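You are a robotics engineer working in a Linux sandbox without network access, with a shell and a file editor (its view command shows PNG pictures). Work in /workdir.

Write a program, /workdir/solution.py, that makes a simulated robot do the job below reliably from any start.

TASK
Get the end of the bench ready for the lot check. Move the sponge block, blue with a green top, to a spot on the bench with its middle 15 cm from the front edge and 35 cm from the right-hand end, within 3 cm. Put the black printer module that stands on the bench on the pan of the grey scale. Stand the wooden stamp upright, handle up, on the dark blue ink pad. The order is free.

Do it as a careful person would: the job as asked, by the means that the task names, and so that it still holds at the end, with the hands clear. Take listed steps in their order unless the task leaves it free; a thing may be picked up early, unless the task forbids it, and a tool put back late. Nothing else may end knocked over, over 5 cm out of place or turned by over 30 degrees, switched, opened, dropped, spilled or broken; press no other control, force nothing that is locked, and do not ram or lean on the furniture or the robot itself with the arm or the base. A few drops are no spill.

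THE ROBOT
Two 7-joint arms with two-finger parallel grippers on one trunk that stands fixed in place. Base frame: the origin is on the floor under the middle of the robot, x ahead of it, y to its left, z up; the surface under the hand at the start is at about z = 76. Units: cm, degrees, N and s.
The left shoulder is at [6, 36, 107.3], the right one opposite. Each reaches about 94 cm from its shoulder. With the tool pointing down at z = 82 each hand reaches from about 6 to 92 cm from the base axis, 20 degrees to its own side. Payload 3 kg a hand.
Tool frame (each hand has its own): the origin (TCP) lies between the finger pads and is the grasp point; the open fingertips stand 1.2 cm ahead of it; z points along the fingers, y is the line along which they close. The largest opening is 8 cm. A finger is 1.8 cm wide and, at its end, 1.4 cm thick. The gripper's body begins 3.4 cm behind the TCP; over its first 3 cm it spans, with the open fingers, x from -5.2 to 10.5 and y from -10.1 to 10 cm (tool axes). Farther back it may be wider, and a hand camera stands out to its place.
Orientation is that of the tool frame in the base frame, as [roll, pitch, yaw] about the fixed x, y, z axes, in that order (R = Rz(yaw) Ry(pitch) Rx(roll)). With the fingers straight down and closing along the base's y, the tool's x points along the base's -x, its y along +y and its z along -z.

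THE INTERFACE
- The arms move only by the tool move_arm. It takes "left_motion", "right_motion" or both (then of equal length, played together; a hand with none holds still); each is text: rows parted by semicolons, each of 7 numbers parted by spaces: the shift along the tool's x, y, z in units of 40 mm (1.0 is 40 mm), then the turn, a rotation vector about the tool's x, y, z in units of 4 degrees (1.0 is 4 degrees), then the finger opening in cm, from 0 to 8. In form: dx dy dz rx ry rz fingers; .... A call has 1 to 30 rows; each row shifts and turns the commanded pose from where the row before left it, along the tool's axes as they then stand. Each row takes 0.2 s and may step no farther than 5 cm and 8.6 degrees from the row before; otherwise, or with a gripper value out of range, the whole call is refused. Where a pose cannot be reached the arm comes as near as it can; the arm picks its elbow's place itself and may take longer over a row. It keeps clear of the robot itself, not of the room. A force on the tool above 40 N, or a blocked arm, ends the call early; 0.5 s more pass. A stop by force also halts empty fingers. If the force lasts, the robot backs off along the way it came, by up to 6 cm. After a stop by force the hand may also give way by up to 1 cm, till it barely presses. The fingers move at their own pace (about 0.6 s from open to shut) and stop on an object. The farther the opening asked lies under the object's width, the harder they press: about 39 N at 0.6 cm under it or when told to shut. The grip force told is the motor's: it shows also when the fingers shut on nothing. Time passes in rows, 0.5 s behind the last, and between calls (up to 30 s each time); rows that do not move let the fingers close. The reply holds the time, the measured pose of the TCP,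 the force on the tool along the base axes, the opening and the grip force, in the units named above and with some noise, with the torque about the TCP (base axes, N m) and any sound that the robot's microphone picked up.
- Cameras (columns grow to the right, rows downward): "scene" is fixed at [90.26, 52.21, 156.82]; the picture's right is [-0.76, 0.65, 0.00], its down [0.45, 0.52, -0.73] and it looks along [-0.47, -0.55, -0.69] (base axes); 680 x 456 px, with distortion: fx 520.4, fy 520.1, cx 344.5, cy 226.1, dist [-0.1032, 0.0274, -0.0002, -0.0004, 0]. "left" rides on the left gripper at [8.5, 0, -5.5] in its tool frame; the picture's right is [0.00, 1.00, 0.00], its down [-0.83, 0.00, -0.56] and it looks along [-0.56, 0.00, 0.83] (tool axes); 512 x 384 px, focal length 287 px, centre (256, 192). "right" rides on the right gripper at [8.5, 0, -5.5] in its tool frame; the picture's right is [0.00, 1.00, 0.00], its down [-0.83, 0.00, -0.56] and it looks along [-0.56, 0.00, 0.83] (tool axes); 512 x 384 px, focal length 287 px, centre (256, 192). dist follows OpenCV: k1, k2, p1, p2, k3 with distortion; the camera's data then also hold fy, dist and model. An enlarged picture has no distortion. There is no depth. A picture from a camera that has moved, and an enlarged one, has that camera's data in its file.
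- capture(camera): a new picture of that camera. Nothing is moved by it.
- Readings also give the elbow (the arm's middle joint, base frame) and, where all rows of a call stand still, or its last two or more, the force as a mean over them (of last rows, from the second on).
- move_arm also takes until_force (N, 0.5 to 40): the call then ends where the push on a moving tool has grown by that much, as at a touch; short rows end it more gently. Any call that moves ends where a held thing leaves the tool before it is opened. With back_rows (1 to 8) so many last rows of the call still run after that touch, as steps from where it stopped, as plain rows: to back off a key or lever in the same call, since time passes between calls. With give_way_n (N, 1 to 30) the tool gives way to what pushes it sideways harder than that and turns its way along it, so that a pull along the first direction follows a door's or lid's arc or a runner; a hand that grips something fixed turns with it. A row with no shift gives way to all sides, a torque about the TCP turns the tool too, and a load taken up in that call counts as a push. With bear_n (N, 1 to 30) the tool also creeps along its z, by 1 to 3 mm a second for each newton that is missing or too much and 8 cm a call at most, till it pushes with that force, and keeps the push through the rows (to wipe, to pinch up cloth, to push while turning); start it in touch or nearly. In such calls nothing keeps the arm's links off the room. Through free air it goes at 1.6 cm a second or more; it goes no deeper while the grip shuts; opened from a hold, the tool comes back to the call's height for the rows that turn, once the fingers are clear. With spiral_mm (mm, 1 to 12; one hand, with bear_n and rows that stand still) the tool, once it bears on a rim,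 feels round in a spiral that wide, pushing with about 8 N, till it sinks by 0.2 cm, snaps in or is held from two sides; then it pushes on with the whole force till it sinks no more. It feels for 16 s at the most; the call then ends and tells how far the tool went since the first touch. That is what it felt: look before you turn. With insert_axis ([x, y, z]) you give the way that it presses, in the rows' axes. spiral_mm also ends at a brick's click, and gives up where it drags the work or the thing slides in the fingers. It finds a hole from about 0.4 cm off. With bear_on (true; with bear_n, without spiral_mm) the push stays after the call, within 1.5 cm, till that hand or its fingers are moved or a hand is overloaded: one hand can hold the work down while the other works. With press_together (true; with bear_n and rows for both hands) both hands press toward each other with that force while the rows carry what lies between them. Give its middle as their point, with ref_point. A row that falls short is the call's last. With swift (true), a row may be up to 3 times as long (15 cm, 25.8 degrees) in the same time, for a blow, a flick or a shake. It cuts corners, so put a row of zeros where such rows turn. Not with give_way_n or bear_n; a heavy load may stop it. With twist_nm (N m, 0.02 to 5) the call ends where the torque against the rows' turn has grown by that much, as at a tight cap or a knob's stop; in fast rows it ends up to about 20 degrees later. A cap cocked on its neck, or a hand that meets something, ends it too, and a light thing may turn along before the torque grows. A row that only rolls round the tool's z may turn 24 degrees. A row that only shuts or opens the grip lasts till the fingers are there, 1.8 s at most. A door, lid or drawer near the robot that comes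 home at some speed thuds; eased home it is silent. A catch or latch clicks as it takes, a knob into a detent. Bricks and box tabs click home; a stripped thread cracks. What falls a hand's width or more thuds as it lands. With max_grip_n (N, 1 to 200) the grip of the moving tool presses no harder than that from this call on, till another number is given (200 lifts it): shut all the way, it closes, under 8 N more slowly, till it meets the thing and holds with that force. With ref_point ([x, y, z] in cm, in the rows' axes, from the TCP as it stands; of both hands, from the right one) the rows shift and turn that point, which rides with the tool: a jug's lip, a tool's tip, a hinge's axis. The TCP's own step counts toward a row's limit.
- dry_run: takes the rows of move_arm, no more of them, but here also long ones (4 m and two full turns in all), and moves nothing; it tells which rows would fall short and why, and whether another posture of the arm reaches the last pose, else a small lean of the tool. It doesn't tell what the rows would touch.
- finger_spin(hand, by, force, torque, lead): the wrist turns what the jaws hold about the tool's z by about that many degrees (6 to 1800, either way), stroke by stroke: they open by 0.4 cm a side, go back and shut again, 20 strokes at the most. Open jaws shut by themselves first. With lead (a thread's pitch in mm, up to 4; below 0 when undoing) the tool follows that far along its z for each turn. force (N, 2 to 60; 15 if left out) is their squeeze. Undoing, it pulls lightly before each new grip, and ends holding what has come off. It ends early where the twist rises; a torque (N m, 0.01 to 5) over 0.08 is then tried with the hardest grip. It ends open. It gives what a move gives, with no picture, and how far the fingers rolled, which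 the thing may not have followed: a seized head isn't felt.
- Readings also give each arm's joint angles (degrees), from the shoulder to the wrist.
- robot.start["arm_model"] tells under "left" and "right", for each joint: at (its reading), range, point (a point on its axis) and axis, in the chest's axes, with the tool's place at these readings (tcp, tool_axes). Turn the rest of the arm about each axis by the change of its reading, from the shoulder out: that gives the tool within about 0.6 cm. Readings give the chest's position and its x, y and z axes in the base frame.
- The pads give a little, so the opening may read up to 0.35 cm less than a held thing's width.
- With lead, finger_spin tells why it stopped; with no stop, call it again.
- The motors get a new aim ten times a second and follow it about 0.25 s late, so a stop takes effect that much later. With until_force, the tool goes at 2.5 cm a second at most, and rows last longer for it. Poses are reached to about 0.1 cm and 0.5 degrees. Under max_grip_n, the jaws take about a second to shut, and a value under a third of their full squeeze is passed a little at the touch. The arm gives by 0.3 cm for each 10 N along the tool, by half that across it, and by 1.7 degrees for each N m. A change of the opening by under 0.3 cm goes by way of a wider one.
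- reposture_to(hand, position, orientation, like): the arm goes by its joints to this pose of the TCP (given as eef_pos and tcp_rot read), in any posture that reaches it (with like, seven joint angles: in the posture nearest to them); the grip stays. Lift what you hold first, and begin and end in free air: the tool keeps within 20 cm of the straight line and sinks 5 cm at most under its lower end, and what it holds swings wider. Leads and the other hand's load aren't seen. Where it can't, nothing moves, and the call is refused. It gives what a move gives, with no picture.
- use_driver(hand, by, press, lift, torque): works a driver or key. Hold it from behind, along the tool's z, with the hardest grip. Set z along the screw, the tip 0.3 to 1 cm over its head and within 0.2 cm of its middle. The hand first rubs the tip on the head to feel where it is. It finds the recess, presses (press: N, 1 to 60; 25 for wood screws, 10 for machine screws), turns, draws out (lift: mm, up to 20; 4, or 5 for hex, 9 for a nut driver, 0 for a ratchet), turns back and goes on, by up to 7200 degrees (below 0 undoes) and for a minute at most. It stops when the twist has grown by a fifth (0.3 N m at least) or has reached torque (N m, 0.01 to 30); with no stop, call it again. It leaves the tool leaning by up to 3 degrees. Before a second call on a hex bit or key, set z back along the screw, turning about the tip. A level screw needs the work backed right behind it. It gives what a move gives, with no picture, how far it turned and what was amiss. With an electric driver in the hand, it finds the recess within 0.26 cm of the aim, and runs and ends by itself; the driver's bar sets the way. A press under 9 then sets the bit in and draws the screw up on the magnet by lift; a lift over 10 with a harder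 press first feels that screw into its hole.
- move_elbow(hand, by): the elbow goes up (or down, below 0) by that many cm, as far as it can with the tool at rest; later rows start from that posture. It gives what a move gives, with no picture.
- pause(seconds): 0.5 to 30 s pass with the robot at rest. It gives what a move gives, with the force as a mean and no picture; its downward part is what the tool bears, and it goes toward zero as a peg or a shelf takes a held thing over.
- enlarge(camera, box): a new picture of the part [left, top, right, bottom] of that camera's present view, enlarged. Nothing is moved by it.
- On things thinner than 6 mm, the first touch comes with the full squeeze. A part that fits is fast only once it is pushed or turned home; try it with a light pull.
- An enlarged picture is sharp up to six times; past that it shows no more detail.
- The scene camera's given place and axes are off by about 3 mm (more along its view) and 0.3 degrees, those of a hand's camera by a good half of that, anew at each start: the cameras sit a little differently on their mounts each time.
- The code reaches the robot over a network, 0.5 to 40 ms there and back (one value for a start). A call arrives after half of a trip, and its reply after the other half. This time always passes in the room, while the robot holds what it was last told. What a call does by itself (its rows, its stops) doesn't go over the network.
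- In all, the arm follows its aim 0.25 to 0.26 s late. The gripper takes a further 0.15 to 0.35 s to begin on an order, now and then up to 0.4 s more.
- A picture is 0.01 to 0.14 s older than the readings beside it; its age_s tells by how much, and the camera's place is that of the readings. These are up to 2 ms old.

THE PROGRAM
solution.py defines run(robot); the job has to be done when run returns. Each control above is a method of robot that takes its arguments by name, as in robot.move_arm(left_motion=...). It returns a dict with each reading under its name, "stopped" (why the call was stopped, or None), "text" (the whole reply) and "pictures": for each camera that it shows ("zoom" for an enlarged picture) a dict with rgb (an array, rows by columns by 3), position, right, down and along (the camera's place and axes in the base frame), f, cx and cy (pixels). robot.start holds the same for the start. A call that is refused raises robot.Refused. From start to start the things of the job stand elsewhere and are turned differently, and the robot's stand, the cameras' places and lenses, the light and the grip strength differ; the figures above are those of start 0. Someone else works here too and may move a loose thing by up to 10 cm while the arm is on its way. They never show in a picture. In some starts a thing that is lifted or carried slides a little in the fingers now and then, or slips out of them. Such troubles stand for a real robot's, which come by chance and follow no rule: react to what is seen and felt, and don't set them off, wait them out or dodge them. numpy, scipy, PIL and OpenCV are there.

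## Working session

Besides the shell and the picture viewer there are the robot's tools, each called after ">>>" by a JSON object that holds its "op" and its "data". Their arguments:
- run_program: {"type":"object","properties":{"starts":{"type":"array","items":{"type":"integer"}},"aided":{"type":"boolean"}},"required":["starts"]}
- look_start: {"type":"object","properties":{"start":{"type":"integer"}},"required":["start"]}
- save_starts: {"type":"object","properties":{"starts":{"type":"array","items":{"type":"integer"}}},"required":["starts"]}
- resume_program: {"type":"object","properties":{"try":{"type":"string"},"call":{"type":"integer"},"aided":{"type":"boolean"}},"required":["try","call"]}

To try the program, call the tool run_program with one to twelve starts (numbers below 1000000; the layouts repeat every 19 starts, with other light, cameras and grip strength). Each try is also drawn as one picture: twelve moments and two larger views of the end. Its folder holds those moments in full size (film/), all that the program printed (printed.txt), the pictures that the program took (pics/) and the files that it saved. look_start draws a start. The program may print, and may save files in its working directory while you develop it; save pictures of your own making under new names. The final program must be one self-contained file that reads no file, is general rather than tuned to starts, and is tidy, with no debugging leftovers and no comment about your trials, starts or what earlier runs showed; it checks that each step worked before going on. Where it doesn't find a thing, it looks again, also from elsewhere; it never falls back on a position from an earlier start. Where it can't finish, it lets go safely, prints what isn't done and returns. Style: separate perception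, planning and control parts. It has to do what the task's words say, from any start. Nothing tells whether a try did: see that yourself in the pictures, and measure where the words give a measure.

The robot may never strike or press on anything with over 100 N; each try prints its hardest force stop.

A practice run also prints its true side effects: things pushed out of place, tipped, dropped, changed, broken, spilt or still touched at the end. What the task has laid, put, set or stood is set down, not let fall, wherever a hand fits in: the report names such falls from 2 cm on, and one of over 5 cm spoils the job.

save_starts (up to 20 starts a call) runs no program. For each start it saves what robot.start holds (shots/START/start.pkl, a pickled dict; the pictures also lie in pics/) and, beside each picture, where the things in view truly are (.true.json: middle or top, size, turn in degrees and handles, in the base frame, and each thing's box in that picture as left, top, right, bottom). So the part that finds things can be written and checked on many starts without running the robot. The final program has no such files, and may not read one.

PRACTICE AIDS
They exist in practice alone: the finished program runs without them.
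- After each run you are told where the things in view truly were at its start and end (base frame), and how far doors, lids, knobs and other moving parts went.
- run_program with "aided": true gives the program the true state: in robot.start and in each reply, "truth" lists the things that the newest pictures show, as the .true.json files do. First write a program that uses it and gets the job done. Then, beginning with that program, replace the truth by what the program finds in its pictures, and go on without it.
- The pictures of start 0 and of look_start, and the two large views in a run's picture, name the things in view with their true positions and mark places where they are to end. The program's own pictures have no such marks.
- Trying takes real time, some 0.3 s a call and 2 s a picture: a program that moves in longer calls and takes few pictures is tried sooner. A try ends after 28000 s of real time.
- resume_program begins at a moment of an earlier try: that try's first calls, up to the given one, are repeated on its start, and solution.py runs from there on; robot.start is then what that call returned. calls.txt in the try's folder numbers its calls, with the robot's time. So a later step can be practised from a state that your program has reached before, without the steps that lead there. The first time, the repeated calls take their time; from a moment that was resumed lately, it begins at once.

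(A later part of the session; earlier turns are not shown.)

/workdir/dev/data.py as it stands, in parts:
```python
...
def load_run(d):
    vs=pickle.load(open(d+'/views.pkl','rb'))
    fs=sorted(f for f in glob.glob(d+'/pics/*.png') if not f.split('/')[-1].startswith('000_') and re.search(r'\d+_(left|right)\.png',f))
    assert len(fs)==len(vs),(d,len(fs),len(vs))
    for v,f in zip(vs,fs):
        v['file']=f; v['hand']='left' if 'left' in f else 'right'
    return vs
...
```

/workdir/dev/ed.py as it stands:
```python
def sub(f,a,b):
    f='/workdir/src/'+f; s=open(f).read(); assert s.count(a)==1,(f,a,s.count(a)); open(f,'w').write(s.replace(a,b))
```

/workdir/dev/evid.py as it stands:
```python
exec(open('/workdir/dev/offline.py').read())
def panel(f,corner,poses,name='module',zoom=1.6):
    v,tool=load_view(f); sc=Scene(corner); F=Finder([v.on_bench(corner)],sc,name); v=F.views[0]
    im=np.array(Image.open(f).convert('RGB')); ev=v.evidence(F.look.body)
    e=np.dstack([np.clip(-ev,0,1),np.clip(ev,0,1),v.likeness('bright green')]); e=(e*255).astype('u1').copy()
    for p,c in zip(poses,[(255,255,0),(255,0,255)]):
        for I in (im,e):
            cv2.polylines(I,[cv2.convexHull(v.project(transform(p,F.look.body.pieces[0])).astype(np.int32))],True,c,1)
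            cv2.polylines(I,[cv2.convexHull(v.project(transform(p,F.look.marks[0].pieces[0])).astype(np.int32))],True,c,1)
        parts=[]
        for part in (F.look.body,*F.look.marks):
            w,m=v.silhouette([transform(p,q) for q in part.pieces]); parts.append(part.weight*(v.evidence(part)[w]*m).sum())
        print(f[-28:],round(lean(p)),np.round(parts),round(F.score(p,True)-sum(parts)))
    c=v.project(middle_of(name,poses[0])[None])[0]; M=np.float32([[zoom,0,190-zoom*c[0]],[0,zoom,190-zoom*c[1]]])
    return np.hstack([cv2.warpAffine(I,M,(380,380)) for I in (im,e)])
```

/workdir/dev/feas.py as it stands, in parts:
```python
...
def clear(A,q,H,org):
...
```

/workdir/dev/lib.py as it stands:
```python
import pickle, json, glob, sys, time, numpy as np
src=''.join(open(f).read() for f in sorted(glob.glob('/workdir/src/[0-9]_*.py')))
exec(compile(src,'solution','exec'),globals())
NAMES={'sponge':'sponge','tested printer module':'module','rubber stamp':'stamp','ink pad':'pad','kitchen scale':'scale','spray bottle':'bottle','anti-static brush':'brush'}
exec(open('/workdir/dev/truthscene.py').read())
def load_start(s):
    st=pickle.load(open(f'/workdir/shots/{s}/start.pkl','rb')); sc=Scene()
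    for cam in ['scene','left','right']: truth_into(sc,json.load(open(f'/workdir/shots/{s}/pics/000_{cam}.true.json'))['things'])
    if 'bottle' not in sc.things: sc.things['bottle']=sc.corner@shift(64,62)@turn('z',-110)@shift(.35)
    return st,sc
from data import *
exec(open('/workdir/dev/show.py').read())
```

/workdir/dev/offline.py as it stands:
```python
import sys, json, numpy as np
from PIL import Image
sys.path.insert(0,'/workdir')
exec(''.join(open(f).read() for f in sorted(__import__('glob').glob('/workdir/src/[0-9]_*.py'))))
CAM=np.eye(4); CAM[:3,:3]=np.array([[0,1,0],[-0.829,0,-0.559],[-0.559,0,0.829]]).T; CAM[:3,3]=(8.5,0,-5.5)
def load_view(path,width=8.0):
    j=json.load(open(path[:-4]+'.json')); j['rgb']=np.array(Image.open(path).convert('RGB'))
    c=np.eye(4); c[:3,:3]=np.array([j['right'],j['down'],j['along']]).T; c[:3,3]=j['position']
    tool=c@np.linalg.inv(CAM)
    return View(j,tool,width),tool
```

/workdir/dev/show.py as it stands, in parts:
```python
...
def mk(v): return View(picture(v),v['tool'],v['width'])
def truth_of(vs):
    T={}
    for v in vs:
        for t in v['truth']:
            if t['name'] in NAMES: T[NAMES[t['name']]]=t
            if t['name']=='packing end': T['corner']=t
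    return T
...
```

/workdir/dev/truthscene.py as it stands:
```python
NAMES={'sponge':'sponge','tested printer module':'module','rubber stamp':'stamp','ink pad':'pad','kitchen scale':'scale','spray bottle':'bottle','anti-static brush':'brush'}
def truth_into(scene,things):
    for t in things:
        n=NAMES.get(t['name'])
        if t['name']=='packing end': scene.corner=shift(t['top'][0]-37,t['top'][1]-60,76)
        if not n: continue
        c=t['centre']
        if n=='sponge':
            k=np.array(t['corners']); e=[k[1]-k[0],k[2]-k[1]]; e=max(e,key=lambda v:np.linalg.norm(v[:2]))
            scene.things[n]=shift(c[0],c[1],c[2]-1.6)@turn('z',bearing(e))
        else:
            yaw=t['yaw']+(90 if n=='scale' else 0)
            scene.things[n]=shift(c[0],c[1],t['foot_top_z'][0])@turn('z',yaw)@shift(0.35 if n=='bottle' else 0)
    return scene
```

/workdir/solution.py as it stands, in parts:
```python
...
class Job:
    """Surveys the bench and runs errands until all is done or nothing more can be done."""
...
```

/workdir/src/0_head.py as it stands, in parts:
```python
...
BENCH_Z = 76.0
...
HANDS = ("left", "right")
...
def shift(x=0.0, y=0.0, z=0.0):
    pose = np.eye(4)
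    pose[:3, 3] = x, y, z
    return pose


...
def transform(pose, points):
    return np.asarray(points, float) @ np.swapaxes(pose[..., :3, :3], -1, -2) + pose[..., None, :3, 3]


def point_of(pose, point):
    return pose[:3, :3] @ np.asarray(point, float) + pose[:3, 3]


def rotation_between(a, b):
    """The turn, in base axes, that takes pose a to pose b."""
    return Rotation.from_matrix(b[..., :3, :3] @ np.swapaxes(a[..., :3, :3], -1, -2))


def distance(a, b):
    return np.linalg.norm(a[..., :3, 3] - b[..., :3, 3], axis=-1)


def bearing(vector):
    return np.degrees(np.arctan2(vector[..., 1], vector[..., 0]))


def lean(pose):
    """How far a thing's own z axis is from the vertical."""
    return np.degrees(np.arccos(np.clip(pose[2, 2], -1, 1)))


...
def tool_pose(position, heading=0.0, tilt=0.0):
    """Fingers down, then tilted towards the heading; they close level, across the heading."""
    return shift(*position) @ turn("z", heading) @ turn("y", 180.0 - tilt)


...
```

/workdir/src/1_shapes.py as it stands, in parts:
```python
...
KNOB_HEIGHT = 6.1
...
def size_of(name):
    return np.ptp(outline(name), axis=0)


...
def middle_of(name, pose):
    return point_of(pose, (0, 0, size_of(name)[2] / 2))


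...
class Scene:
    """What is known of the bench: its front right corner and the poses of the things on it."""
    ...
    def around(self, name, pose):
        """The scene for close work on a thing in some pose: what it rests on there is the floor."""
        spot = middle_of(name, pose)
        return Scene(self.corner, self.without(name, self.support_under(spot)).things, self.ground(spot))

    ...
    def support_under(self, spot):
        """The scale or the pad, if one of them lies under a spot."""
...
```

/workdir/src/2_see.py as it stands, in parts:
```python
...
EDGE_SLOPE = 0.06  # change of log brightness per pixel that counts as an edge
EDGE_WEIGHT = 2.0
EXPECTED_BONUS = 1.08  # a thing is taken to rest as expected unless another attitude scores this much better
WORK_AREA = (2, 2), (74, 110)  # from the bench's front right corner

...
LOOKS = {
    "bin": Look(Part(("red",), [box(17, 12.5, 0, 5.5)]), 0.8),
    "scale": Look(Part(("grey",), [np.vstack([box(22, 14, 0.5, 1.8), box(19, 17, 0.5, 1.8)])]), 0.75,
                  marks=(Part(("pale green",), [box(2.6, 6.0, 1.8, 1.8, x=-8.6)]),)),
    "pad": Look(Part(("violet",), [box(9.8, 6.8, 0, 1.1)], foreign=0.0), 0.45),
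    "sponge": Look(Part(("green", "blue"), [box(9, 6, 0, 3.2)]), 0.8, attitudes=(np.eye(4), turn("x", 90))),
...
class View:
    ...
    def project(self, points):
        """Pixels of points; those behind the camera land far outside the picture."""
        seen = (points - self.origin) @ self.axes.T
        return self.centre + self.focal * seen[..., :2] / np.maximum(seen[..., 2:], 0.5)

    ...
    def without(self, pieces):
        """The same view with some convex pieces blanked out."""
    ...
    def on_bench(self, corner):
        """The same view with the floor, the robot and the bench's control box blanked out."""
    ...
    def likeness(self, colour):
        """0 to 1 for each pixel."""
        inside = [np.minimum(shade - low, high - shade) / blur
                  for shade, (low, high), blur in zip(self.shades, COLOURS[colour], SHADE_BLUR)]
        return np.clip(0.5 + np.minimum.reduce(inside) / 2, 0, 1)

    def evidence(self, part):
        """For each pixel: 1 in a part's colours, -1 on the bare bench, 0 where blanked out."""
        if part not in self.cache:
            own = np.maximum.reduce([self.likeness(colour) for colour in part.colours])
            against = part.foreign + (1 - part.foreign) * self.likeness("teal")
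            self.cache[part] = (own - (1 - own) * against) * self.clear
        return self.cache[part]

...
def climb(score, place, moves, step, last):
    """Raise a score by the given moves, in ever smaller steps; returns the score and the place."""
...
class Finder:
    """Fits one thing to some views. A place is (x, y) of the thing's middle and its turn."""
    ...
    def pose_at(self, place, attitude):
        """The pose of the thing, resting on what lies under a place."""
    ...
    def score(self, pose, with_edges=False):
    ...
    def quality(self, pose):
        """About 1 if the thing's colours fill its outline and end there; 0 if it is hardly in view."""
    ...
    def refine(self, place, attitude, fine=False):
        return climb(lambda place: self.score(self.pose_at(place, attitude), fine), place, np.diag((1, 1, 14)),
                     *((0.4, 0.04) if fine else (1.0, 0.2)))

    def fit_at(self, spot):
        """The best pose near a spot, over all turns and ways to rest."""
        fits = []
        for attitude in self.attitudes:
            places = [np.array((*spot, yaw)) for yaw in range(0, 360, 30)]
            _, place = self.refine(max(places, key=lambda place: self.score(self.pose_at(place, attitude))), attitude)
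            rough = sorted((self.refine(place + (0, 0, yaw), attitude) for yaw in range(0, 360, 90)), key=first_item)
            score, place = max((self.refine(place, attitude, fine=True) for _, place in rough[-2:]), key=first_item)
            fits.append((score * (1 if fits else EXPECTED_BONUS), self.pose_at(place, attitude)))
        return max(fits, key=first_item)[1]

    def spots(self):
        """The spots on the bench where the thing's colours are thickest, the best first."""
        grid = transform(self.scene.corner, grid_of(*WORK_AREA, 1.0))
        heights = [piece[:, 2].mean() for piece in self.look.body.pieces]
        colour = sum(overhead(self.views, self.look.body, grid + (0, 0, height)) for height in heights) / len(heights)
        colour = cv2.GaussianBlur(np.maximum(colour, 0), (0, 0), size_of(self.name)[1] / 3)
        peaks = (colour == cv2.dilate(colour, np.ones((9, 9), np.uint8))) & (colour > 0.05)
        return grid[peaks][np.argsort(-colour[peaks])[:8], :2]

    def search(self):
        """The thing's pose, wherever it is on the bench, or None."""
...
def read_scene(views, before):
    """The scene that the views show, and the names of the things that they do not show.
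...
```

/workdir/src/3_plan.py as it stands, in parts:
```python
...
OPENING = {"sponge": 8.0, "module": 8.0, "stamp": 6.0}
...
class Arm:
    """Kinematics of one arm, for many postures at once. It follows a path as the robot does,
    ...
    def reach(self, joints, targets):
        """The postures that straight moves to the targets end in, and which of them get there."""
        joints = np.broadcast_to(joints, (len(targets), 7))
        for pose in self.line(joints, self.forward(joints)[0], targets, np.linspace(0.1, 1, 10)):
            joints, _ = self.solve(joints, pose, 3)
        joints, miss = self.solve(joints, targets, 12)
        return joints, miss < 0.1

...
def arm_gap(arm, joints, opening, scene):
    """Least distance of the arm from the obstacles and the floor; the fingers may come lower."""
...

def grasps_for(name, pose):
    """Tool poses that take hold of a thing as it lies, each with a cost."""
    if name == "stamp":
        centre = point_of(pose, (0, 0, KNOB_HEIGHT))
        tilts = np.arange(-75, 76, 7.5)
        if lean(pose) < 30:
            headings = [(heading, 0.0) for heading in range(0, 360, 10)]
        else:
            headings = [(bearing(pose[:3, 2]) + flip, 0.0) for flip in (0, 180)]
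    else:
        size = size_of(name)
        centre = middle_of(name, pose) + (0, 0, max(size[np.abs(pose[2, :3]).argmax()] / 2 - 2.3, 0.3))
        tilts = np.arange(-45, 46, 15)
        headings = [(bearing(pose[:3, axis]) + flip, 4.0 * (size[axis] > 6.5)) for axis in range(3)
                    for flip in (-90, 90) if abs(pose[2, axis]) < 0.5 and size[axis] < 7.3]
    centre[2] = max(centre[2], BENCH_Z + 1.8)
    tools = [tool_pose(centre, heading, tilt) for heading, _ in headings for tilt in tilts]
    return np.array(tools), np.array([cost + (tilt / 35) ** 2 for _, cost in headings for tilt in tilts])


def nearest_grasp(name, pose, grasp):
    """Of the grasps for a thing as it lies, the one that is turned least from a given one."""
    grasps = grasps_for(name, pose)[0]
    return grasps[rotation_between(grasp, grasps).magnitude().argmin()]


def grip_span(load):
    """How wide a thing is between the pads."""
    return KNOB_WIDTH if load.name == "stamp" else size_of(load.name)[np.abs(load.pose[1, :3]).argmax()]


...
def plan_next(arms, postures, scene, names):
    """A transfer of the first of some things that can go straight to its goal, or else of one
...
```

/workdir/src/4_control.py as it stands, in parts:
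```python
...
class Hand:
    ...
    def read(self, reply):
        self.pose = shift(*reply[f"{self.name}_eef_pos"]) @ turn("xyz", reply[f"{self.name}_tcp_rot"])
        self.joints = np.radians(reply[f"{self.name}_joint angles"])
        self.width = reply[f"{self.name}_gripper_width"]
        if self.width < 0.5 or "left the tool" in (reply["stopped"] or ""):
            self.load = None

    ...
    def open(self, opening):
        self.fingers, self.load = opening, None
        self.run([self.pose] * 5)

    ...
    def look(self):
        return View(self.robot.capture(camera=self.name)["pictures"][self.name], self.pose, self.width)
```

View /tmp/a.png

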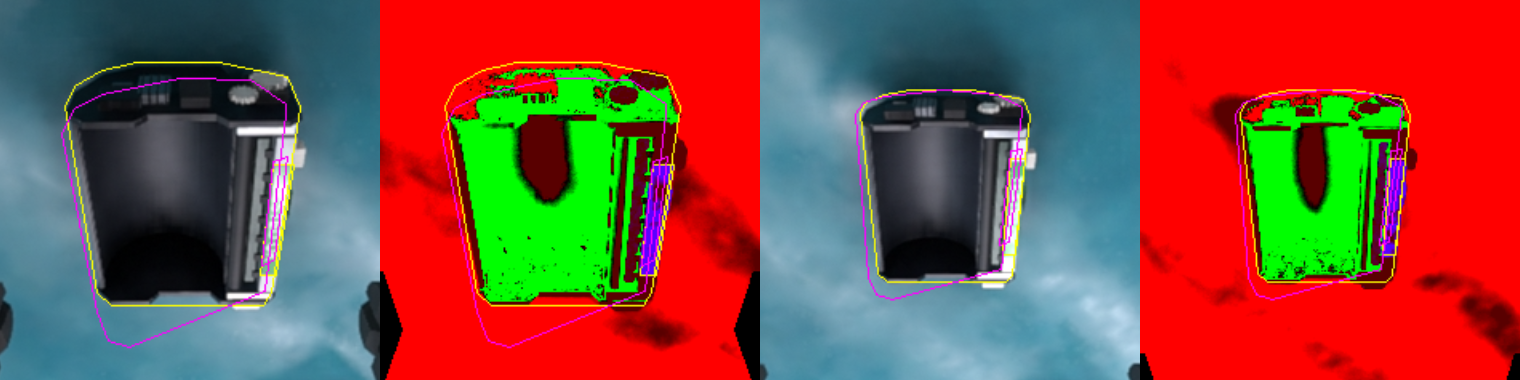

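```bash
cd /workdir; OMP_NUM_THREADS=1 python - <<'E'
exec(open('/workdir/dev/evid.py').read())
corner=shift(28,-40,76)
v,_=load_view('runs/025_start112/pics/022_right.png'); F=Finder([v.on_bench(corner)],Scene(corner),'module')
spot=F.spots()[0]; print(spot)
for attitude in F.attitudes[:3]:
    places = [np.array((*spot, yaw)) for yaw in range(0, 360, 30)]
    _, place = F.refine(max(places, key=lambda place: F.score(F.pose_at(place, attitude))), attitude)
    print(lean(attitude),place)
    for s,pl in sorted((F.refine(place + (0, 0, yaw), attitude) for yaw in range(0, 360, 90)), key=first_item):
        print('   ',round(s),pl,F.refine(pl,attitude,True))
E
```

```text
[41. 15.]
0.0 [39.25 14.25 44.  ]
    4344 [ 39.   14.  151.5] (np.float64(4066.2619344089776), array([ 39.55,  13.95, 152.9 ]))
    5145 [ 39.   14.  331.5] (np.float64(6136.537279681231), array([ 38.85,  13.6 , 331.5 ]))
    6677 [ 39.5   14.25 224.  ] (np.float64(12787.513182173685), array([ 39.35,  13.6 , 218.4 ]))
    9317 [39.25 14.25 44.  ] (np.float64(24319.036425736413), array([39.15, 14.1 , 41.9 ]))
24.99999999999999 [39.5  14.25 40.5 ]
    2431 [ 38.5  14.  144.5] (np.float64(7969.049757138889), array([ 38.2,  14.1, 145.2]))
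    3739 [ 39.75  14.25 286.  ] (np.float64(5637.6529037125), array([ 40.15,  14.45, 293.7 ]))
    6423 [ 39.5   14.25 224.  ] (np.float64(10967.82479876173), array([ 39.5,  14. , 224. ]))
    8443 [39.5  14.25 40.5 ] (np.float64(16810.813620167035), array([39.75, 14.25, 42.6 ]))
27.00000000000001 [ 39.5  14.  220.5]
    3100 [ 38.75  13.75 338.5 ] (np.float64(4674.252533297376), array([ 38.55,  14.05, 338.5 ]))
    5932 [ 39.5  14.  220.5] (np.float64(7097.981623333025), array([ 39.95,  14.  , 221.9 ]))
    6628 [ 39.   14.5 396. ] (np.float64(11155.880309470433), array([ 39.3,  14.2, 403. ]))
    6653 [ 39.   14.5 397. ] (np.float64(11031.7888831326), array([ 39.35,  14.25, 402.6 ]))
```

```bash
cd /workdir; OMP_NUM_THREADS=1 python - <<'E'
exec(open('/workdir/dev/evid.py').read())
import glob
d='runs/025_start112/pics/'
fs=[f for f in sorted(glob.glob(d+'*_left.png')+glob.glob(d+'*_right.png')) if '000' not in f]
sc,_=read_scene([load_view(f)[0] for f in fs[:4]],Scene())
print({n:middle_of(n,p).round().tolist() for n,p in sc.things.items()}, sc.corner[:3,3])
v,_=load_view(d+'022_right.png'); F=Finder([v.on_bench(sc.corner)],sc.without('module'),'module',sc.things['module'])
print(F.views[0].clear[100:300,150:350].mean(), [lean(a).round() for a in F.attitudes])
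for spot in F.spots()[:2]:
  print(spot)
  for attitude in F.attitudes[:2]:
    places = [np.array((*spot, yaw)) for yaw in range(0, 360, 30)]
    _, place = F.refine(max(places, key=lambda place: F.score(F.pose_at(place, attitude))), attitude)
    print(lean(attitude),place)
    for s,pl in sorted((F.refine(place + (0, 0, yaw), attitude) for yaw in range(0, 360, 90)), key=first_item):
        print('   ',round(s),pl,F.refine(pl,attitude,True))
E
```

```text
{'bin': [64.0, 62.0, 79.0], 'scale': [67.0, -25.0, 77.0], 'pad': [57.0, 2.0, 77.0], 'sponge': [50.0, 32.0, 78.0], 'stamp': [61.0, -8.0, 80.0], 'module': [39.0, 14.0, 78.0], 'brush': [78.0, 42.0, 77.0], 'bottle': [92.0, 22.0, 91.0]} [ 28.      -40.21875  76.     ]
0.9997 [np.float64(0.0), np.float64(25.0), np.float64(27.0), np.float64(90.0), np.float64(90.0), np.float64(90.0), np.float64(90.0)]
[40.97000022 14.78833222]
0.0 [39.97000022 14.78833222 40.5       ]
    3985 [ 39.47000022  14.28833222 109.5       ] (np.float64(4626.880096508011), array([ 39.47000022,  14.28833222, 113.7       ]))
    5150 [ 38.97000022  14.03833222 335.        ] (np.float64(5386.932232677898), array([ 39.52000022,  14.08833222, 335.7       ]))
    6779 [ 39.47000022  14.03833222 224.        ] (np.float64(14399.327051491431), array([ 39.52000022,  13.63833222, 221.9       ]))
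    7830 [39.97000022 14.78833222 40.5       ] (np.float64(11103.766797399907), array([39.87000022, 14.78833222, 41.9       ]))
24.99999999999999 [39.47000022 14.03833222 40.5       ]
    3079 [ 38.72000022  13.78833222 158.5       ] (np.float64(7919.2408429398965), array([ 38.22000022,  14.13833222, 144.5       ]))
    3850 [ 39.47000022  14.03833222 282.5       ] (np.float64(5605.191651318676), array([ 40.17000022,  14.43833222, 293.7       ]))
    6410 [ 39.47000022  14.28833222 224.        ] (np.float64(11011.341454679521), array([ 39.47000022,  13.98833222, 224.        ]))
    8282 [39.47000022 14.03833222 40.5       ] (np.float64(17024.719105770404), array([39.67000022, 14.18833222, 42.6       ]))
```

```bash
cd /workdir; cat > dev/t8.py <<'E'
"""search robustness: near views x random grid offsets; spread of results and of scores"""
import sys,glob,time
exec(open('/workdir/dev/offline.py').read())
from multiprocessing import Pool
import re
N=sys.argv[1]; FULL={'module':'tested printer module','sponge':'sponge','stamp':'rubber stamp'}[N]
def cases():
    out=[]
    for d in sorted(glob.glob('/workdir/runs/014_*')+glob.glob('/workdir/runs/025_*')):
        fs=[f for f in sorted(glob.glob(d+'/pics/*_left.png')+glob.glob(d+'/pics/*_right.png')) if '000_' not in f]
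        out.append(fs)
    return out
def one(fs):
    sc,_=read_scene([load_view(f)[0] for f in fs[:4]],Scene()); R=[]; rng=np.random.default_rng(1); p0=sc.things[N]; m=middle_of(N,p0)
    for f in fs[4:]:
        v,tool=load_view(f,OPENING[N]); d=(np.linalg.inv(tool)@np.r_[m,1])[:3]
        if not (np.hypot(d[0],d[1])<3 and 3<d[2]<14): continue
        res=[]
        for k in range(6):
            s=Scene(sc.corner@shift(*rng.uniform(-.5,.5,2)),sc.without(N).things); t=time.time()
            F=Finder([v.on_bench(s.corner)],s,N,p0); p=F.search()
            res.append((0,9,99,0) if p is None else (F.score(p,True),np.linalg.norm((middle_of(N,p)-m)[:2]),lean(p),time.time()-t))
        res=np.array(res); R.append((f[-30:],res))
        if len(R)==2: break
    return R
if __name__=='__main__':
    R=sum(Pool(2).map(one,cases(),1),[]); bad=0
    for f,r in R:
        low=r[:,0]<0.9*r[:,0].max(); bad+=low.sum()
        if low.any() or r[:,2].max()>5 or r[:,1].max()>.7: print(f,(r[:,0]/r[:,0].max()).round(2),r[:,1].round(1),r[:,2].round())
    print(N,len(R)*6,'fits, stalled',bad,'time',np.mean([r[:,3].mean() for _,r in R]).round(2))
E
export OMP_NUM_THREADS=1; python dev/t8.py module; python - <<'E'
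import sys; sys.path.insert(0,'dev')
from ed import sub
sub('2_see.py','''        return climb(lambda place: self.score(self.pose_at(place, attitude), fine), place, np.diag((1, 1, 14)),
''','''        return climb(lambda place: self.score(self.pose_at(place, attitude), fine), place, FIT_MOVES,
''')
sub('2_see.py','''EDGE_WEIGHT = 2.0
''','''EDGE_WEIGHT = 2.0
FIT_MOVES = np.array([(1, 0, 0), (0, 1, 0), (0.7, 0.7, 0), (0.7, -0.7, 0), (0, 0, 14)])  # x, y, turn
''')
E
for n in module sponge stamp; do python dev/t8.py $n; done
```

```text
25_start107/pics/023_right.png [0.7 1.  1.  1.  1.  1. ] [1.  0.5 0.5 0.5 0.5 0.5] [25.  0.  0.  0.  0.  0.]
25_start112/pics/022_right.png [1.   0.99 0.99 0.67 1.   0.99] [0.1 0.1 0.1 0.4 0.1 0.1] [0. 0. 0. 0. 0. 0.]
25_start113/pics/024_right.png [0.99 1.   0.67 1.   1.   1.  ] [0.3 0.3 0.7 0.3 0.3 0.3] [ 0.  0. 25.  0.  0.  0.]
module 216 fits, stalled 3 time 0.32
module 216 fits, stalled 0 time 0.5
sponge 216 fits, stalled 0 time 0.08
stamp 216 fits, stalled 0 time 0.15
```

```bash
cd /workdir; export OMP_NUM_THREADS=1; python - <<'E'
import sys; sys.path.insert(0,'dev')
from ed import sub
s=open('src/2_see.py').read()
a=s.index('    def fit_at(self, spot):'); b=s.index('    def spots(self):')
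sub('2_see.py',s[a:b],'''    def fit_as(self, spot, attitude):
        """The best score and place near a spot, over all turns."""
        places = [np.array((*spot, yaw)) for yaw in range(0, 360, 30)]
        _, place = self.refine(max(places, key=lambda place: self.score(self.pose_at(place, attitude))), attitude)
        rough = sorted((self.refine(place + (0, 0, yaw), attitude) for yaw in range(0, 360, 90)), key=first_item)
        return max((self.refine(place, attitude, fine=True) for _, place in rough[-2:]), key=first_item)

    def fit_at(self, spot):
        """The best pose near a spot, over all ways to rest."""
        fits = [(*self.fit_as(spot, attitude), attitude) for attitude in self.attitudes]
        best, place, attitude = max(fits, key=first_item)
        score, as_expected = max(fits[0][:2], self.refine(place, self.attitudes[0], fine=True), key=first_item)
        if score * EXPECTED_BONUS > best:
            place, attitude = as_expected, self.attitudes[0]
        return self.pose_at(place, attitude)

''')
E
cat > dev/t2.py <<'E'
import sys; sys.path.insert(0,'/workdir/dev')
from lib import *
st,sc=load_start(13); arms={h:Arm(st,h) for h in HANDS}
post={h:a.reach(np.radians(st[f'{h}_joint angles']),tool_pose((30,a.side*56,115),a.side*30)[None])[0][0] for h,a in arms.items()}
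name='stamp'; f=Finder([],sc,name)
for yaw in (-44,136):
  pose=sc.things[name]=f.pose_at(np.array([71.7,-12.4,yaw]),LOOKS[name].attitudes[2]); print('handle',pose[:3,2].round(2),'knob',point_of(pose,(0,0,6.1)).round(1),'scale',sc.things['scale'][:3,3],sc.support_under(middle_of(name,pose)))
  grasps,_=grasps_for(name,pose)
  for h,arm in arms.items():
    j,r=arm.reach(post[h],grasps); g=arm_gap(arm,j,6.0,sc.around(name,pose)); print(h,r.astype(int),g.round(1))
  print(plan_next(arms,post,sc,[name]) is not None)
E
python dev/t2.py
```

```text
handle [ 0.68 -0.66 -0.31] knob [ 73.2 -13.9  77.6] scale [ 62. -25.  76.] None
left [0 0 0 0 0 0 0 0 0 0 0 0 1 1 1 1 1 1 1 0 0 0 0 1 1 1 1 1 1 1 0 0 0 0 0 0 0
 0 0 0 0 0] [ 3.2  5.   4.7  2.1  3.   2.4  1.7  1.   1.2  2.3  0.9 -0.5 -0.9 -0.8
 -0.6 -0.9 -2.4 -3.9 -5.2 -7.4 -9.9 -4.2 -0.8 -0.6 -0.4 -0.3 -0.4 -0.6
 -0.8 -0.9 -0.5  0.8  1.8  2.   1.2  0.9  2.6  3.   3.3  3.7  3.6 -4. ]
right [0 0 0 0 1 1 1 1 1 1 1 1 1 1 1 0 0 0 0 1 1 1 1 1 1 1 1 1 1 1 1 1 1 1 1 1 1
 1 0 0 0 0] [-1.2 -0.9 -0.7 -0.7 -0.7 -0.6 -0.5 -0.4 -0.4 -0.5 -0.6 -0.7 -0.9 -0.8
 -0.6 -1.  -2.5 -3.9 -5.3 -6.5 -7.5 -2.  -1.2 -0.6 -0.4 -0.3 -0.4 -0.6
 -0.8 -0.9 -0.7 -0.6 -0.5 -0.4 -0.4 -0.5 -0.9 -2.4 -1.5 -4.9 -5.2 -2.8]
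False
handle [-0.68  0.66 -0.31] knob [ 70.2 -10.9  77.6] scale [ 62. -25.  76.] None
left [0 0 0 1 1 1 1 1 1 1 1 0 0 0 0 0 0 0 0 0 0 0 0 0 0 0 0 0 0 0 0 1 1 1 1 1 1
 1 1 0 0 0] [ -3.8  -2.4  -0.3  -0.5   0.2   1.1   1.4   1.5   1.6   1.7   1.8   2.7
   0.4   0.2   0.6   1.7   1.9   1.    0.9  -5.6  -3.4   3.5   3.9   4.1
   2.4   2.    1.4   0.8   0.2   0.5   2.7   1.8   1.7   1.6   1.   -0.6
  -0.9  -2.4  -3.9  -6.2  -9.2 -12.2]
right [1 1 1 1 1 1 1 1 1 1 1 1 1 1 1 1 1 0 0 0 0 0 0 0 1 1 1 1 1 1 1 1 1 1 1 0 0
 0 0 1 1 1] [-2.  -1.2 -0.6 -0.5  0.2  1.1  1.4  1.5  1.6  1.7  1.8  1.8  1.8  1.7
  0.6 -0.9 -2.4 -3.9 -5.2  0.4 -5.9  1.4 -1.1 -0.6 -0.1  0.5  1.1  1.4
  1.7  1.8  1.8  1.8  1.7  1.6  1.  -0.6 -1.  -2.4 -3.9 -5.2 -6.5 -7.5]
True
```

```bash
cd /workdir; export OMP_NUM_THREADS=1; python - <<'E'
import sys; sys.path.insert(0,'dev')
from ed import sub
s=open('src/3_plan.py').read()
a=s.index('def grasps_for(name, pose):'); b=s.index('def grip_span(load):')
sub('3_plan.py',s[a:b],'''def grasps_for(name, pose):
    """Tool poses that take hold of a thing as it lies, and their costs."""
    if name == "stamp":
        tilts = np.arange(-75, 76, 7.5)
        headings = range(0, 360, 10) if lean(pose) < 30 else bearing(pose[:3, 2]) + np.array((0, 180))
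        holds = [(point_of(pose, (0, 0, KNOB_HEIGHT)), heading, 0.0) for heading in headings]
        if abs(pose[2, 0]) > 0.7:  # its block stands on end and can be taken too
            holds += [(point_of(pose, (np.sign(pose[2, 0]) * 1.2, 0, 1.0)), heading, 4.0) for heading in headings]
    else:
        tilts, size = np.arange(-45, 46, 15), size_of(name)
        centre = middle_of(name, pose) + (0, 0, max(size[np.abs(pose[2, :3]).argmax()] / 2 - 2.3, 0.3))
        holds = [(centre, bearing(pose[:3, axis]) + flip, 4.0 * (size[axis] > 6.5)) for axis in range(3)
                 for flip in (-90, 90) if abs(pose[2, axis]) < 0.5 and size[axis] < 7.3]
    tools = [tool_pose((x, y, max(z, BENCH_Z + 1.8)), heading, tilt) for (x, y, z), heading, _ in holds for tilt in tilts]
    return np.array(tools), np.array([cost + (tilt / 35) ** 2 for *_, cost in holds for tilt in tilts])


def nearest_grasp(name, pose, grasp):
    """Of the grasps for a thing as it lies, the one that differs least from a given one."""
    grasps = grasps_for(name, pose)[0]
    return grasps[(np.degrees(rotation_between(grasp, grasps).magnitude()) + distance(grasp, grasps)).argmin()]


''')
E
python dev/t2.py | grep -E "True|False"; cat dev/sab2.py; python dev/tmc.py 38 57;  python dev/tmc.py 114 133
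```

```text
True
True


# ---- development only: lay things down badly first, to practise the recovery ----
_done=set()
_next=Job.next_transfer
def _sab(self):
    st=self.hands[0].robot.start; rng=np.random.default_rng(int(st['pictures']['scene']['f']*77))
    arms={h.name:h.arm for h in self.hands}; post={h.name:h.joints for h in self.hands}
    for n in SAB:
        if n in _done or not self.is_known(n): continue
        _done.add(n)
        for spot in free_spots(self.scene.without(n),np.array([62,0,76.]))*6:
            k=rng.choice(SAB[n]); yaw=rng.uniform(0,360)
            stop=Finder([],self.scene,n).pose_at(np.r_[spot[:2],yaw],LOOKS[n].attitudes[k])
            if n=='stamp': stop=spun(n,stop,rng.uniform(-30,30)-bearing(stop[:3,2]))
            t=plan_transfer(arms,post,self.scene,n,stop)
            if t: print('SABOTAGE',n,k,spot[:2],round(bearing(stop[:3,2]))); return t
    return _next(self)
Job.next_transfer=_sab
_bring=Errand.bring
def _topple(self):
    h=self.hand
    if self.name=='stamp' and 'topple' not in _done:
        _done.add('topple'); rng=np.random.default_rng(int(h.robot.start['pictures']['scene']['f']*77))
        pad=self.scene.things['pad']; d=(np.linalg.inv(pad)@h.pose)[:2,3]; k=int(abs(d[1])/3.5>abs(d[0])/5); off=np.zeros(3); off[k]=np.sign(d[k])*((5,3.5)[k]+rng.uniform(.2,1.2))
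        tool=plan_set_down(h.arm,h.joints,self.scene,h.load,None)
        h.follow(self.router().carry(h.joints,shift(*pad[:3,:3]@off)@raised(tool,h.load))); h.open(6); raise Setback('SABOTAGE drop on the edge')
    return _bring(self)
Errand.bring=_topple
0 38 lying stamp [57.0, 35.0] ['stop stamp'] 2.5
1 39 lying stamp [48.0, 30.0] ['stop stamp'] 1.5
6 44 lying stamp [48.0, 32.0] ['stop stamp'] 1.7
7 45 lying stamp [66.0, 35.0] ["NOPLAN ['stamp']"] 0.8
10 48 lying stamp [53.0, 37.0] ['stop stamp'] 1.8
11 49 lying stamp [54.0, 36.0] ['stop stamp'] 1.9
19 cases
1 115 lying stamp [51.0, 33.0] ['stop stamp'] 0.7
3 117 lying stamp [57.0, 39.0] ['stop stamp'] 1.2
4 118 lying stamp [64.0, 50.0] ["NOPLAN ['stamp']"] 1.4
5 119 lying stamp [63.0, 43.0] ['stop stamp'] 1.1
6 120 lying stamp [35.0, 36.0] ['stop stamp'] 1.9
7 121 lying stamp [62.0, 26.0] ["NOPLAN ['stamp']"] 1.2
10 124 lying stamp [54.0, 30.0] ['stop stamp'] 1.2
13 127 lying stamp [52.0, 33.0] ['stop stamp'] 1.7
15 129 lying stamp [39.0, 35.0] ['stop stamp'] 1.8
19 cases
```

```bash
cd /workdir; (cat src/[0-9]_*.py dev/spy.py; echo "SAB={'module':[5,6]}"; cat dev/sab2.py; cat <<'E'
_und=Job.undone
Job.undone=lambda s:[n for n in _und(s) if n!='sponge']
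E
) > solution.py
```

```text
(no output)
```

>>> {"op": "run_program", "data": {"starts": [13,16,2], "aided": true}}

```text
start 13: the program ran to its end; ended at 284 s after 116 calls; force stops 0; side effects: none; picture: runs/026_start13/film.png
truly, at the start (base frame, cm): sponge middle [49.6, 22.5, 77.6]; packing end top [60.0, 20.0, 76.0], turned -90.0 degrees; tested printer module middle [46.1, 34.2, 77.6], turned 67.0 degrees; kitchen scale pan top [63.8, -25.0, 77.8], turned -90.0 degrees; rubber stamp middle [83.0, -9.8, 79.9], turned 71.0 degrees; ink pad middle [61.8, -3.9, 76.6], turned 136.0 degrees; kitchen scale tare button middle [53.4, -30.5, 77.9], slid to -0.0 (shut 0.0, open 0.2); kitchen scale middle [62.0, -25.0, 76.9], turned -90.0 degrees; anti-static brush middle [72.8, 42.3, 77.0], turned -10.0 degrees; spray bottle trigger middle [88.3, 25.4, 98.5], turned to -0.0 degrees (shut 0.0, open 20.0); spray bottle middle [87.0, 22.0, 89.5], turned -110.0 degrees; lot card middle [68.0, 8.0, 76.0], turned -86.0 degrees; reject bin middle [58.5, 61.0, 78.7], turned -90.0 degrees; emergency stop button middle [78.5, 62.0, 83.8], slid to 0.0 (shut 0.0, open 0.7)
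truly, at the end (base frame, cm): sponge middle [49.6, 22.5, 77.6]; packing end top [60.0, 20.0, 76.0], turned -90.0 degrees; tested printer module middle [63.7, -25.0, 79.4], turned 30.0 degrees; kitchen scale pan top [63.8, -25.0, 77.8], turned -90.0 degrees; rubber stamp middle [61.5, -4.1, 81.1], turned 131.0 degrees; ink pad middle [61.8, -3.9, 76.6], turned 137.0 degrees
truly, parts that move: kitchen scale tare button slides from 0 (shut) to 2 (open) mm: -0 at the start, -0 to -0 on the way, -0 at the end; spray bottle trigger turns from 0 (shut) to 20 (open) degrees: -0 at the start, -0 to -0 on the way, -0 at the end; emergency stop button slides from 0 (shut) to 7 (open) mm: 0 at the start, 0 to 0 on the way, 0 at the end; lamp switch turns from -11 (shut) to 11 (open) degrees: 11 at the start, 11 to 11 on the way, 11 at the end; belt speed dial turns from -70 (shut) to 70 (open) degrees: 0 at the start, 0 to 0 on the way, 0 at the end
[13 t=38] survey module:0.5/0-0 sponge:0.2/0-0 stamp:0.0/0-0 pad:0.0/0-0 scale:0.4/0-0 bottle:0.7/0-0 todo ['module', 'stamp']
SABOTAGE module 5 [42.  0.] 44
  [15] sight module:0.7/0-0
  [17] sight module:1.4/0-0
The module needs another look: it does not lie as it was seen
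[27 t=72] survey module:0.6/0-0 sponge:0.2/0-0 stamp:0.0/0-0 pad:0.1/0-0 scale:0.2/0-0 bottle:0.6/0-0 todo ['module', 'stamp']
  [29] sight module:0.3/0-0
  [31] sight module:0.2/0-0
  [33] grip left 5.75 tilt 30
  [35 t=97] stopped in row 30 (left hand): the held thing left the tool; the commanded pose is now the
  [38] sight module:0.5/0-0
The module needs another look: stopped in row 30 (left hand): the held thing left the tool; the commanded pose is now the measured one
[48 t=124] survey module:0.5/0-0 sponge:0.2/0-0 stamp:0.0/0-0 pad:0.1/0-0 scale:0.3/0-0 bottle:0.7/0-0 todo ['module', 'stamp']
  [50] sight module:0.2/0-0
  [52] sight module:0.2/0-0
  [54] grip right 5.7 tilt 0
  [59] touch True -0.01 5.7
  [62] sight module:0.3/0-0
[72 t=182] survey module:0.3/0-0 sponge:0.2/0-0 stamp:0.0/0-0 pad:0.0/0-0 scale:0.3/0-0 bottle:0.6/0-0 todo ['stamp']
  [74] sight stamp:0.4/0-0
  [76] sight stamp:0.3/0-0
  [78] grip right 3.0 tilt 8
  [80 t=207] stopped in row 14 (right hand): the held thing left the tool; the commanded pose is now th
  [83] sight stamp:0.4/0-0
The stamp needs another look: stopped in row 14 (right hand): the held thing left the tool; the commanded pose is now the measured one
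[93 t=233] survey module:0.3/0-0 sponge:0.2/0-0 stamp:0.4/0-0 pad:0.1/0-0 scale:0.3/0-0 bottle:0.6/0-0 todo ['stamp']
  [95] sight stamp:0.4/0-0
  [97] sight stamp:0.3/0-0
  [99] grip right 3.01 tilt 0
  [103] touch True 1.27 2.92
  [106] sight stamp:0.5/0-0
[116 t=284] survey module:0.3/0-0 sponge:0.2/0-0 stamp:0.5/0-0 pad:0.1/0-0 scale:0.2/0-0 bottle:0.6/0-0 todo []
joints [-6.0, -51.0, -24.0, 146.0, -19.0, 82.0, 10.0] [42.0, -83.0, -44.0, 142.0, -47.0, 111.0, 44.0]
The bench is ready for the lot check.

start 16: the program ran to its end; ended at 459 s after 156 calls; force stops 0; side effects: module tested1 tipped; picture: runs/026_start16/film.png
truly, at the start (base frame, cm): sponge middle [63.7, 24.4, 77.6]; packing end top [55.0, 20.0, 76.0], turned -90.0 degrees; tested printer module middle [45.1, -5.8, 77.6], turned -173.0 degrees; kitchen scale pan top [58.8, -25.0, 77.8], turned -90.0 degrees; rubber stamp middle [82.1, 11.5, 79.9], turned -12.0 degrees; ink pad middle [60.3, -8.9, 76.6], turned -95.0 degrees; spray bottle trigger middle [83.3, 25.4, 98.5], turned to -0.0 degrees (shut 0.0, open 20.0); kitchen scale middle [57.0, -25.0, 76.9], turned -90.0 degrees; spray bottle middle [82.0, 22.0, 89.5], turned -110.0 degrees; lot card middle [63.0, 8.0, 76.0], turned -86.0 degrees; anti-static brush middle [67.9, 42.3, 77.0], turned -10.0 degrees
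truly, at the end (base frame, cm): sponge middle [63.7, 24.4, 77.6]; packing end top [55.0, 20.0, 76.0], turned -90.0 degrees; tested printer module middle [50.0, 8.0, 79.5], turned -179.0 degrees; rubber stamp middle [60.3, -9.0, 81.1], turned -95.0 degrees; ink pad middle [60.3, -8.9, 76.6], turned -95.0 degrees; reject bin middle [53.5, 61.0, 78.7], turned -90.0 degrees
truly, parts that move: spray bottle trigger turns from 0 (shut) to 20 (open) degrees: -0 at the start, -0 to -0 on the way, -0 at the end; kitchen scale tare button slides from 0 (shut) to 2 (open) mm: -0 at the start, -0 to -0 on the way, -0 at the end
[13 t=33] survey module:0.0/0-0 sponge:0.0/0-0 stamp:0.2/0-0 pad:0.1/0-0 scale:0.0/0-0 bottle:0.6/0-0 todo ['module', 'stamp']
SABOTAGE module 5 [50.  8.] -22
  [16] sight module:0.4/0-0
  [18] sight module:0.5/0-0
  [20] grip right 5.75 tilt 30
  [25] touch True -0.17 5.75
  [28] sight module:0.1/90-90
  [48] views 4 True
[48 t=130] survey module:None sponge:0.0/0-0 stamp:0.2/0-0 pad:0.1/0-0 scale:0.0/0-0 bottle:0.6/0-0 todo ['module', 'stamp']
  [50] sight stamp:0.1/0-0
  [52] sight stamp:0.1/0-0
  [54] grip left 3.04 tilt 23
  [60] sight stamp:0.1/90-89
The stamp needs another look: SABOTAGE drop on the edge
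  [80] views 4 True
[80 t=224] survey module:None sponge:0.0/0-0 stamp:0.1/90-89 pad:0.1/0-0 scale:0.0/0-0 bottle:0.6/0-0 todo ['module', 'stamp']
  [83] sight stamp:0.5/90-89
  [85] sight stamp:0.4/90-89
  [87] grip right 3.03 tilt 8
  [92] touch True -0.43 3.03
  [95] sight stamp:0.4/0-0
  [116] views 4 True
[116 t=332] survey module:None sponge:0.0/0-0 stamp:0.4/0-0 pad:0.1/0-0 scale:0.0/0-0 bottle:0.7/0-0 todo ['module']
  [136] views 4 True
[136 t=394] survey module:None sponge:0.0/0-0 stamp:0.4/0-0 pad:0.1/0-0 scale:0.1/0-0 bottle:0.7/0-0 todo ['module']
  [156] views 4 True
[156 t=459] survey module:None sponge:0.0/0-0 stamp:0.4/0-0 pad:0.1/0-0 scale:0.1/0-0 bottle:0.6/0-0 todo ['module']
joints [-76.0, -52.0, 26.0, 146.0, 21.0, 84.0, -31.0] [-77.0, -52.0, 27.0, 146.0, 22.0, 84.0, -32.0]
Not done: the printer module does not stand on the pan of the scale

start 2: the program ran to its end; ended at 284 s after 110 calls; force stops 0; side effects: none; picture: runs/026_start2/film.png
truly, at the start (base frame, cm): sponge middle [55.0, 19.0, 77.6]; packing end top [65.0, 20.0, 76.0], turned -90.0 degrees; tested printer module middle [42.2, 27.0, 77.6], turned -6.0 degrees; kitchen scale pan top [68.8, -25.0, 77.8], turned -90.0 degrees; rubber stamp middle [84.0, 1.1, 79.9], turned 110.0 degrees; ink pad middle [54.9, -3.1, 76.6], turned -88.0 degrees; kitchen scale middle [67.0, -25.0, 76.9], turned -90.0 degrees; kitchen scale tare button middle [58.4, -30.5, 77.9], slid to -0.0 (shut 0.0, open 0.2); lot card middle [73.0, 8.0, 76.0], turned -86.0 degrees; anti-static brush middle [77.9, 42.3, 77.0], turned -10.0 degrees; spray bottle trigger middle [93.3, 25.4, 98.5], turned to -0.0 degrees (shut 0.0, open 20.0); spray bottle middle [92.0, 22.0, 89.5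], turned -110.0 degrees
truly, at the end (base frame, cm): sponge middle [55.0, 19.0, 77.6]; packing end top [65.0, 20.0, 76.0], turned -90.0 degrees; tested printer module middle [68.5, -25.0, 79.4], turned -45.0 degrees; kitchen scale pan top [68.8, -25.0, 77.8], turned -90.0 degrees; rubber stamp middle [54.7, -2.9, 81.1], turned 79.0 degrees; ink pad middle [54.9, -3.1, 76.6], turned -88.0 degrees
truly, parts that move: kitchen scale tare button slides from 0 (shut) to 2 (open) mm: -0 at the start, -0 to -0 on the way, -0 at the end; spray bottle trigger turns from 0 (shut) to 20 (open) degrees: -0 at the start, -0 to -0 on the way, -0 at the end
[13 t=39] survey module:0.5/0-0 sponge:0.4/0-0 stamp:0.2/0-0 pad:0.3/0-0 scale:0.3/0-0 bottle:[91.4, 21.7, 91.0]/0 todo ['module', 'stamp']
SABOTAGE module 5 [70. -4.] -105
  [16] sight module:0.4/0-0
  [18] sight module:0.3/0-0
  [20] grip right 5.72 tilt 30
  [21 t=66] stopped in row 8 (right hand): the held thing left the tool; the commanded pose is now the
  [24] sight module:0.5/25-25
The module needs another look: it slipped out of the fingers
  [26] REPOSTURE
[36 t=100] survey module:0.5/25-25 sponge:0.4/0-0 stamp:0.2/0-0 pad:0.3/0-0 scale:0.3/0-0 bottle:[91.4, 21.7, 91.0]/0 todo ['module', 'stamp']
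  [39] sight module:0.3/25-25
  [41] sight module:0.3/25-25
  [43] grip right 7.05 tilt 15
  [49] touch True -0.10 7.05
  [52] sight module:1.1/0-0
[62 t=168] survey module:1.1/0-0 sponge:0.4/0-0 stamp:0.2/0-0 pad:0.3/0-0 scale:0.2/0-0 bottle:[91.4, 21.7, 91.0]/0 todo ['stamp']
  [64] sight stamp:0.4/0-0
  [66] sight stamp:0.4/0-0
  [68] grip left 3.0 tilt 23
  [74] sight stamp:0.6/90-89
The stamp needs another look: SABOTAGE drop on the edge
[84 t=221] survey module:1.1/0-0 sponge:0.4/0-0 stamp:0.6/90-89 pad:0.3/0-0 scale:0.2/0-0 bottle:0.7/0-0 todo ['stamp']
  [87] sight stamp:0.1/90-89
  [89] sight stamp:0.0/90-89
  [91] grip right 3.03 tilt 15
  [96] touch True 0.42 2.98
  [99] sight stamp:0.4/0-0
[110 t=284] survey module:1.1/0-0 sponge:0.4/0-0 stamp:0.4/0-0 pad:0.3/0-0 scale:0.3/0-0 bottle:0.7/0-0 todo []
joints [-1.0, -53.0, -28.0, 146.0, -22.0, 84.0, 14.0] [-25.0, -47.0, -11.0, 148.0, -8.0, 79.0, -1.0]
The bench is ready for the lot check.
```

```bash
cd /workdir; cat dev/data.py; OMP_NUM_THREADS=1 python - <<'E'
import sys; sys.path.insert(0,'dev')
from lib import *
from PIL import Image
def pan(v,V,F,poses,zoom):
    im=np.array(v['pic']['rgb']).copy(); ev=V.evidence(F.look.body)
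    e=(np.dstack([np.clip(-ev,0,1),np.clip(ev,0,1),V.likeness('bright green')])*255).astype('u1').copy()
    c=V.project(middle_of('module',poses[0])[None])[0]; M=np.float32([[zoom,0,125-zoom*c[0]],[0,zoom,125-zoom*c[1]]]); out=[]
    for I in (im,e):
        I=cv2.warpAffine(I,M,(250,250))
        for p,col in zip(poses,[(255,255,0),(255,0,255)]):
            for piece in (F.look.body.pieces[0],F.look.marks[0].pieces[0]):
                cv2.polylines(I,[cv2.convexHull(((V.project(transform(p,piece))-c)*zoom+125).astype(np.int32))],True,col,1)
        out.append(I)
    return np.vstack(out)
cols=[]
for d,ns,corner in (('runs/026_start13',[15,17],shift(23,-40,76)),('runs/026_start2',[52],shift(28,-40,76))):
    for v in load_run(d):
        if v['n'] in ns:
            sc=Scene(corner); sc.things['scale']=corner@shift(39,15)
            T=truth_of([v])['module']; V=mk(v).on_bench(corner); F=Finder([V],sc,'module'); p=F.search()
            t=F.pose_at(np.r_[T['centre'][:2],T['yaw']],np.eye(4)); print(d,v['n'],T['centre'],T['yaw'],middle_of('module',p).round(1),bearing(p[:3,0]).round(),round(F.score(p,True)),round(F.score(t,True)))
            cols.append(pan(v,V,F,[t,p],1.2))
vs=[v for v in load_run('runs/026_start16') if 29<v['n']<40]; corner=shift(18,-40,76)
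F=Finder([mk(v).on_bench(corner) for v in vs],Scene(corner),'module'); print(F.spots().round())
p=F.fit_at(np.array([50,8.])); print(middle_of('module',p).round(1),p[2,:3].round(1),F.quality(p))
for v,V in list(zip(vs,F.views))[:3]: cols.append(pan(v,V,F,[p],3))
Image.fromarray(np.hstack(cols)).save('/tmp/a.png')
E
```

```text
import pickle,glob,re,cv2,numpy as np
def load_run(d):
    vs=pickle.load(open(d+'/views.pkl','rb'))
    fs=sorted(f for f in glob.glob(d+'/pics/*.png') if not f.split('/')[-1].startswith('000_') and re.search(r'\d+_(left|right)\.png',f))
    assert len(fs)==len(vs),(d,len(fs),len(vs))
    for v,f in zip(vs,fs):
        v['file']=f; v['hand']='left' if 'left' in f else 'right'
    return vs
def picture(v):
    return dict(v['pic'],rgb=cv2.imread(v['file'])[:,:,::-1].copy())
RUNS=sorted(glob.glob('/workdir/runs/00[567]_start*'),key=lambda d:int(d.split('start')[-1]))
runs/026_start13 15 [46.1, 34.2, 77.6] 67.0 [46.4 34.8 77.6] 68.0 10596 7243Traceback (most recent call last):
  File "<stdin>", line 22, in <module>
  File "<stdin>", line 5, in pan
KeyError: 'rgb'
```

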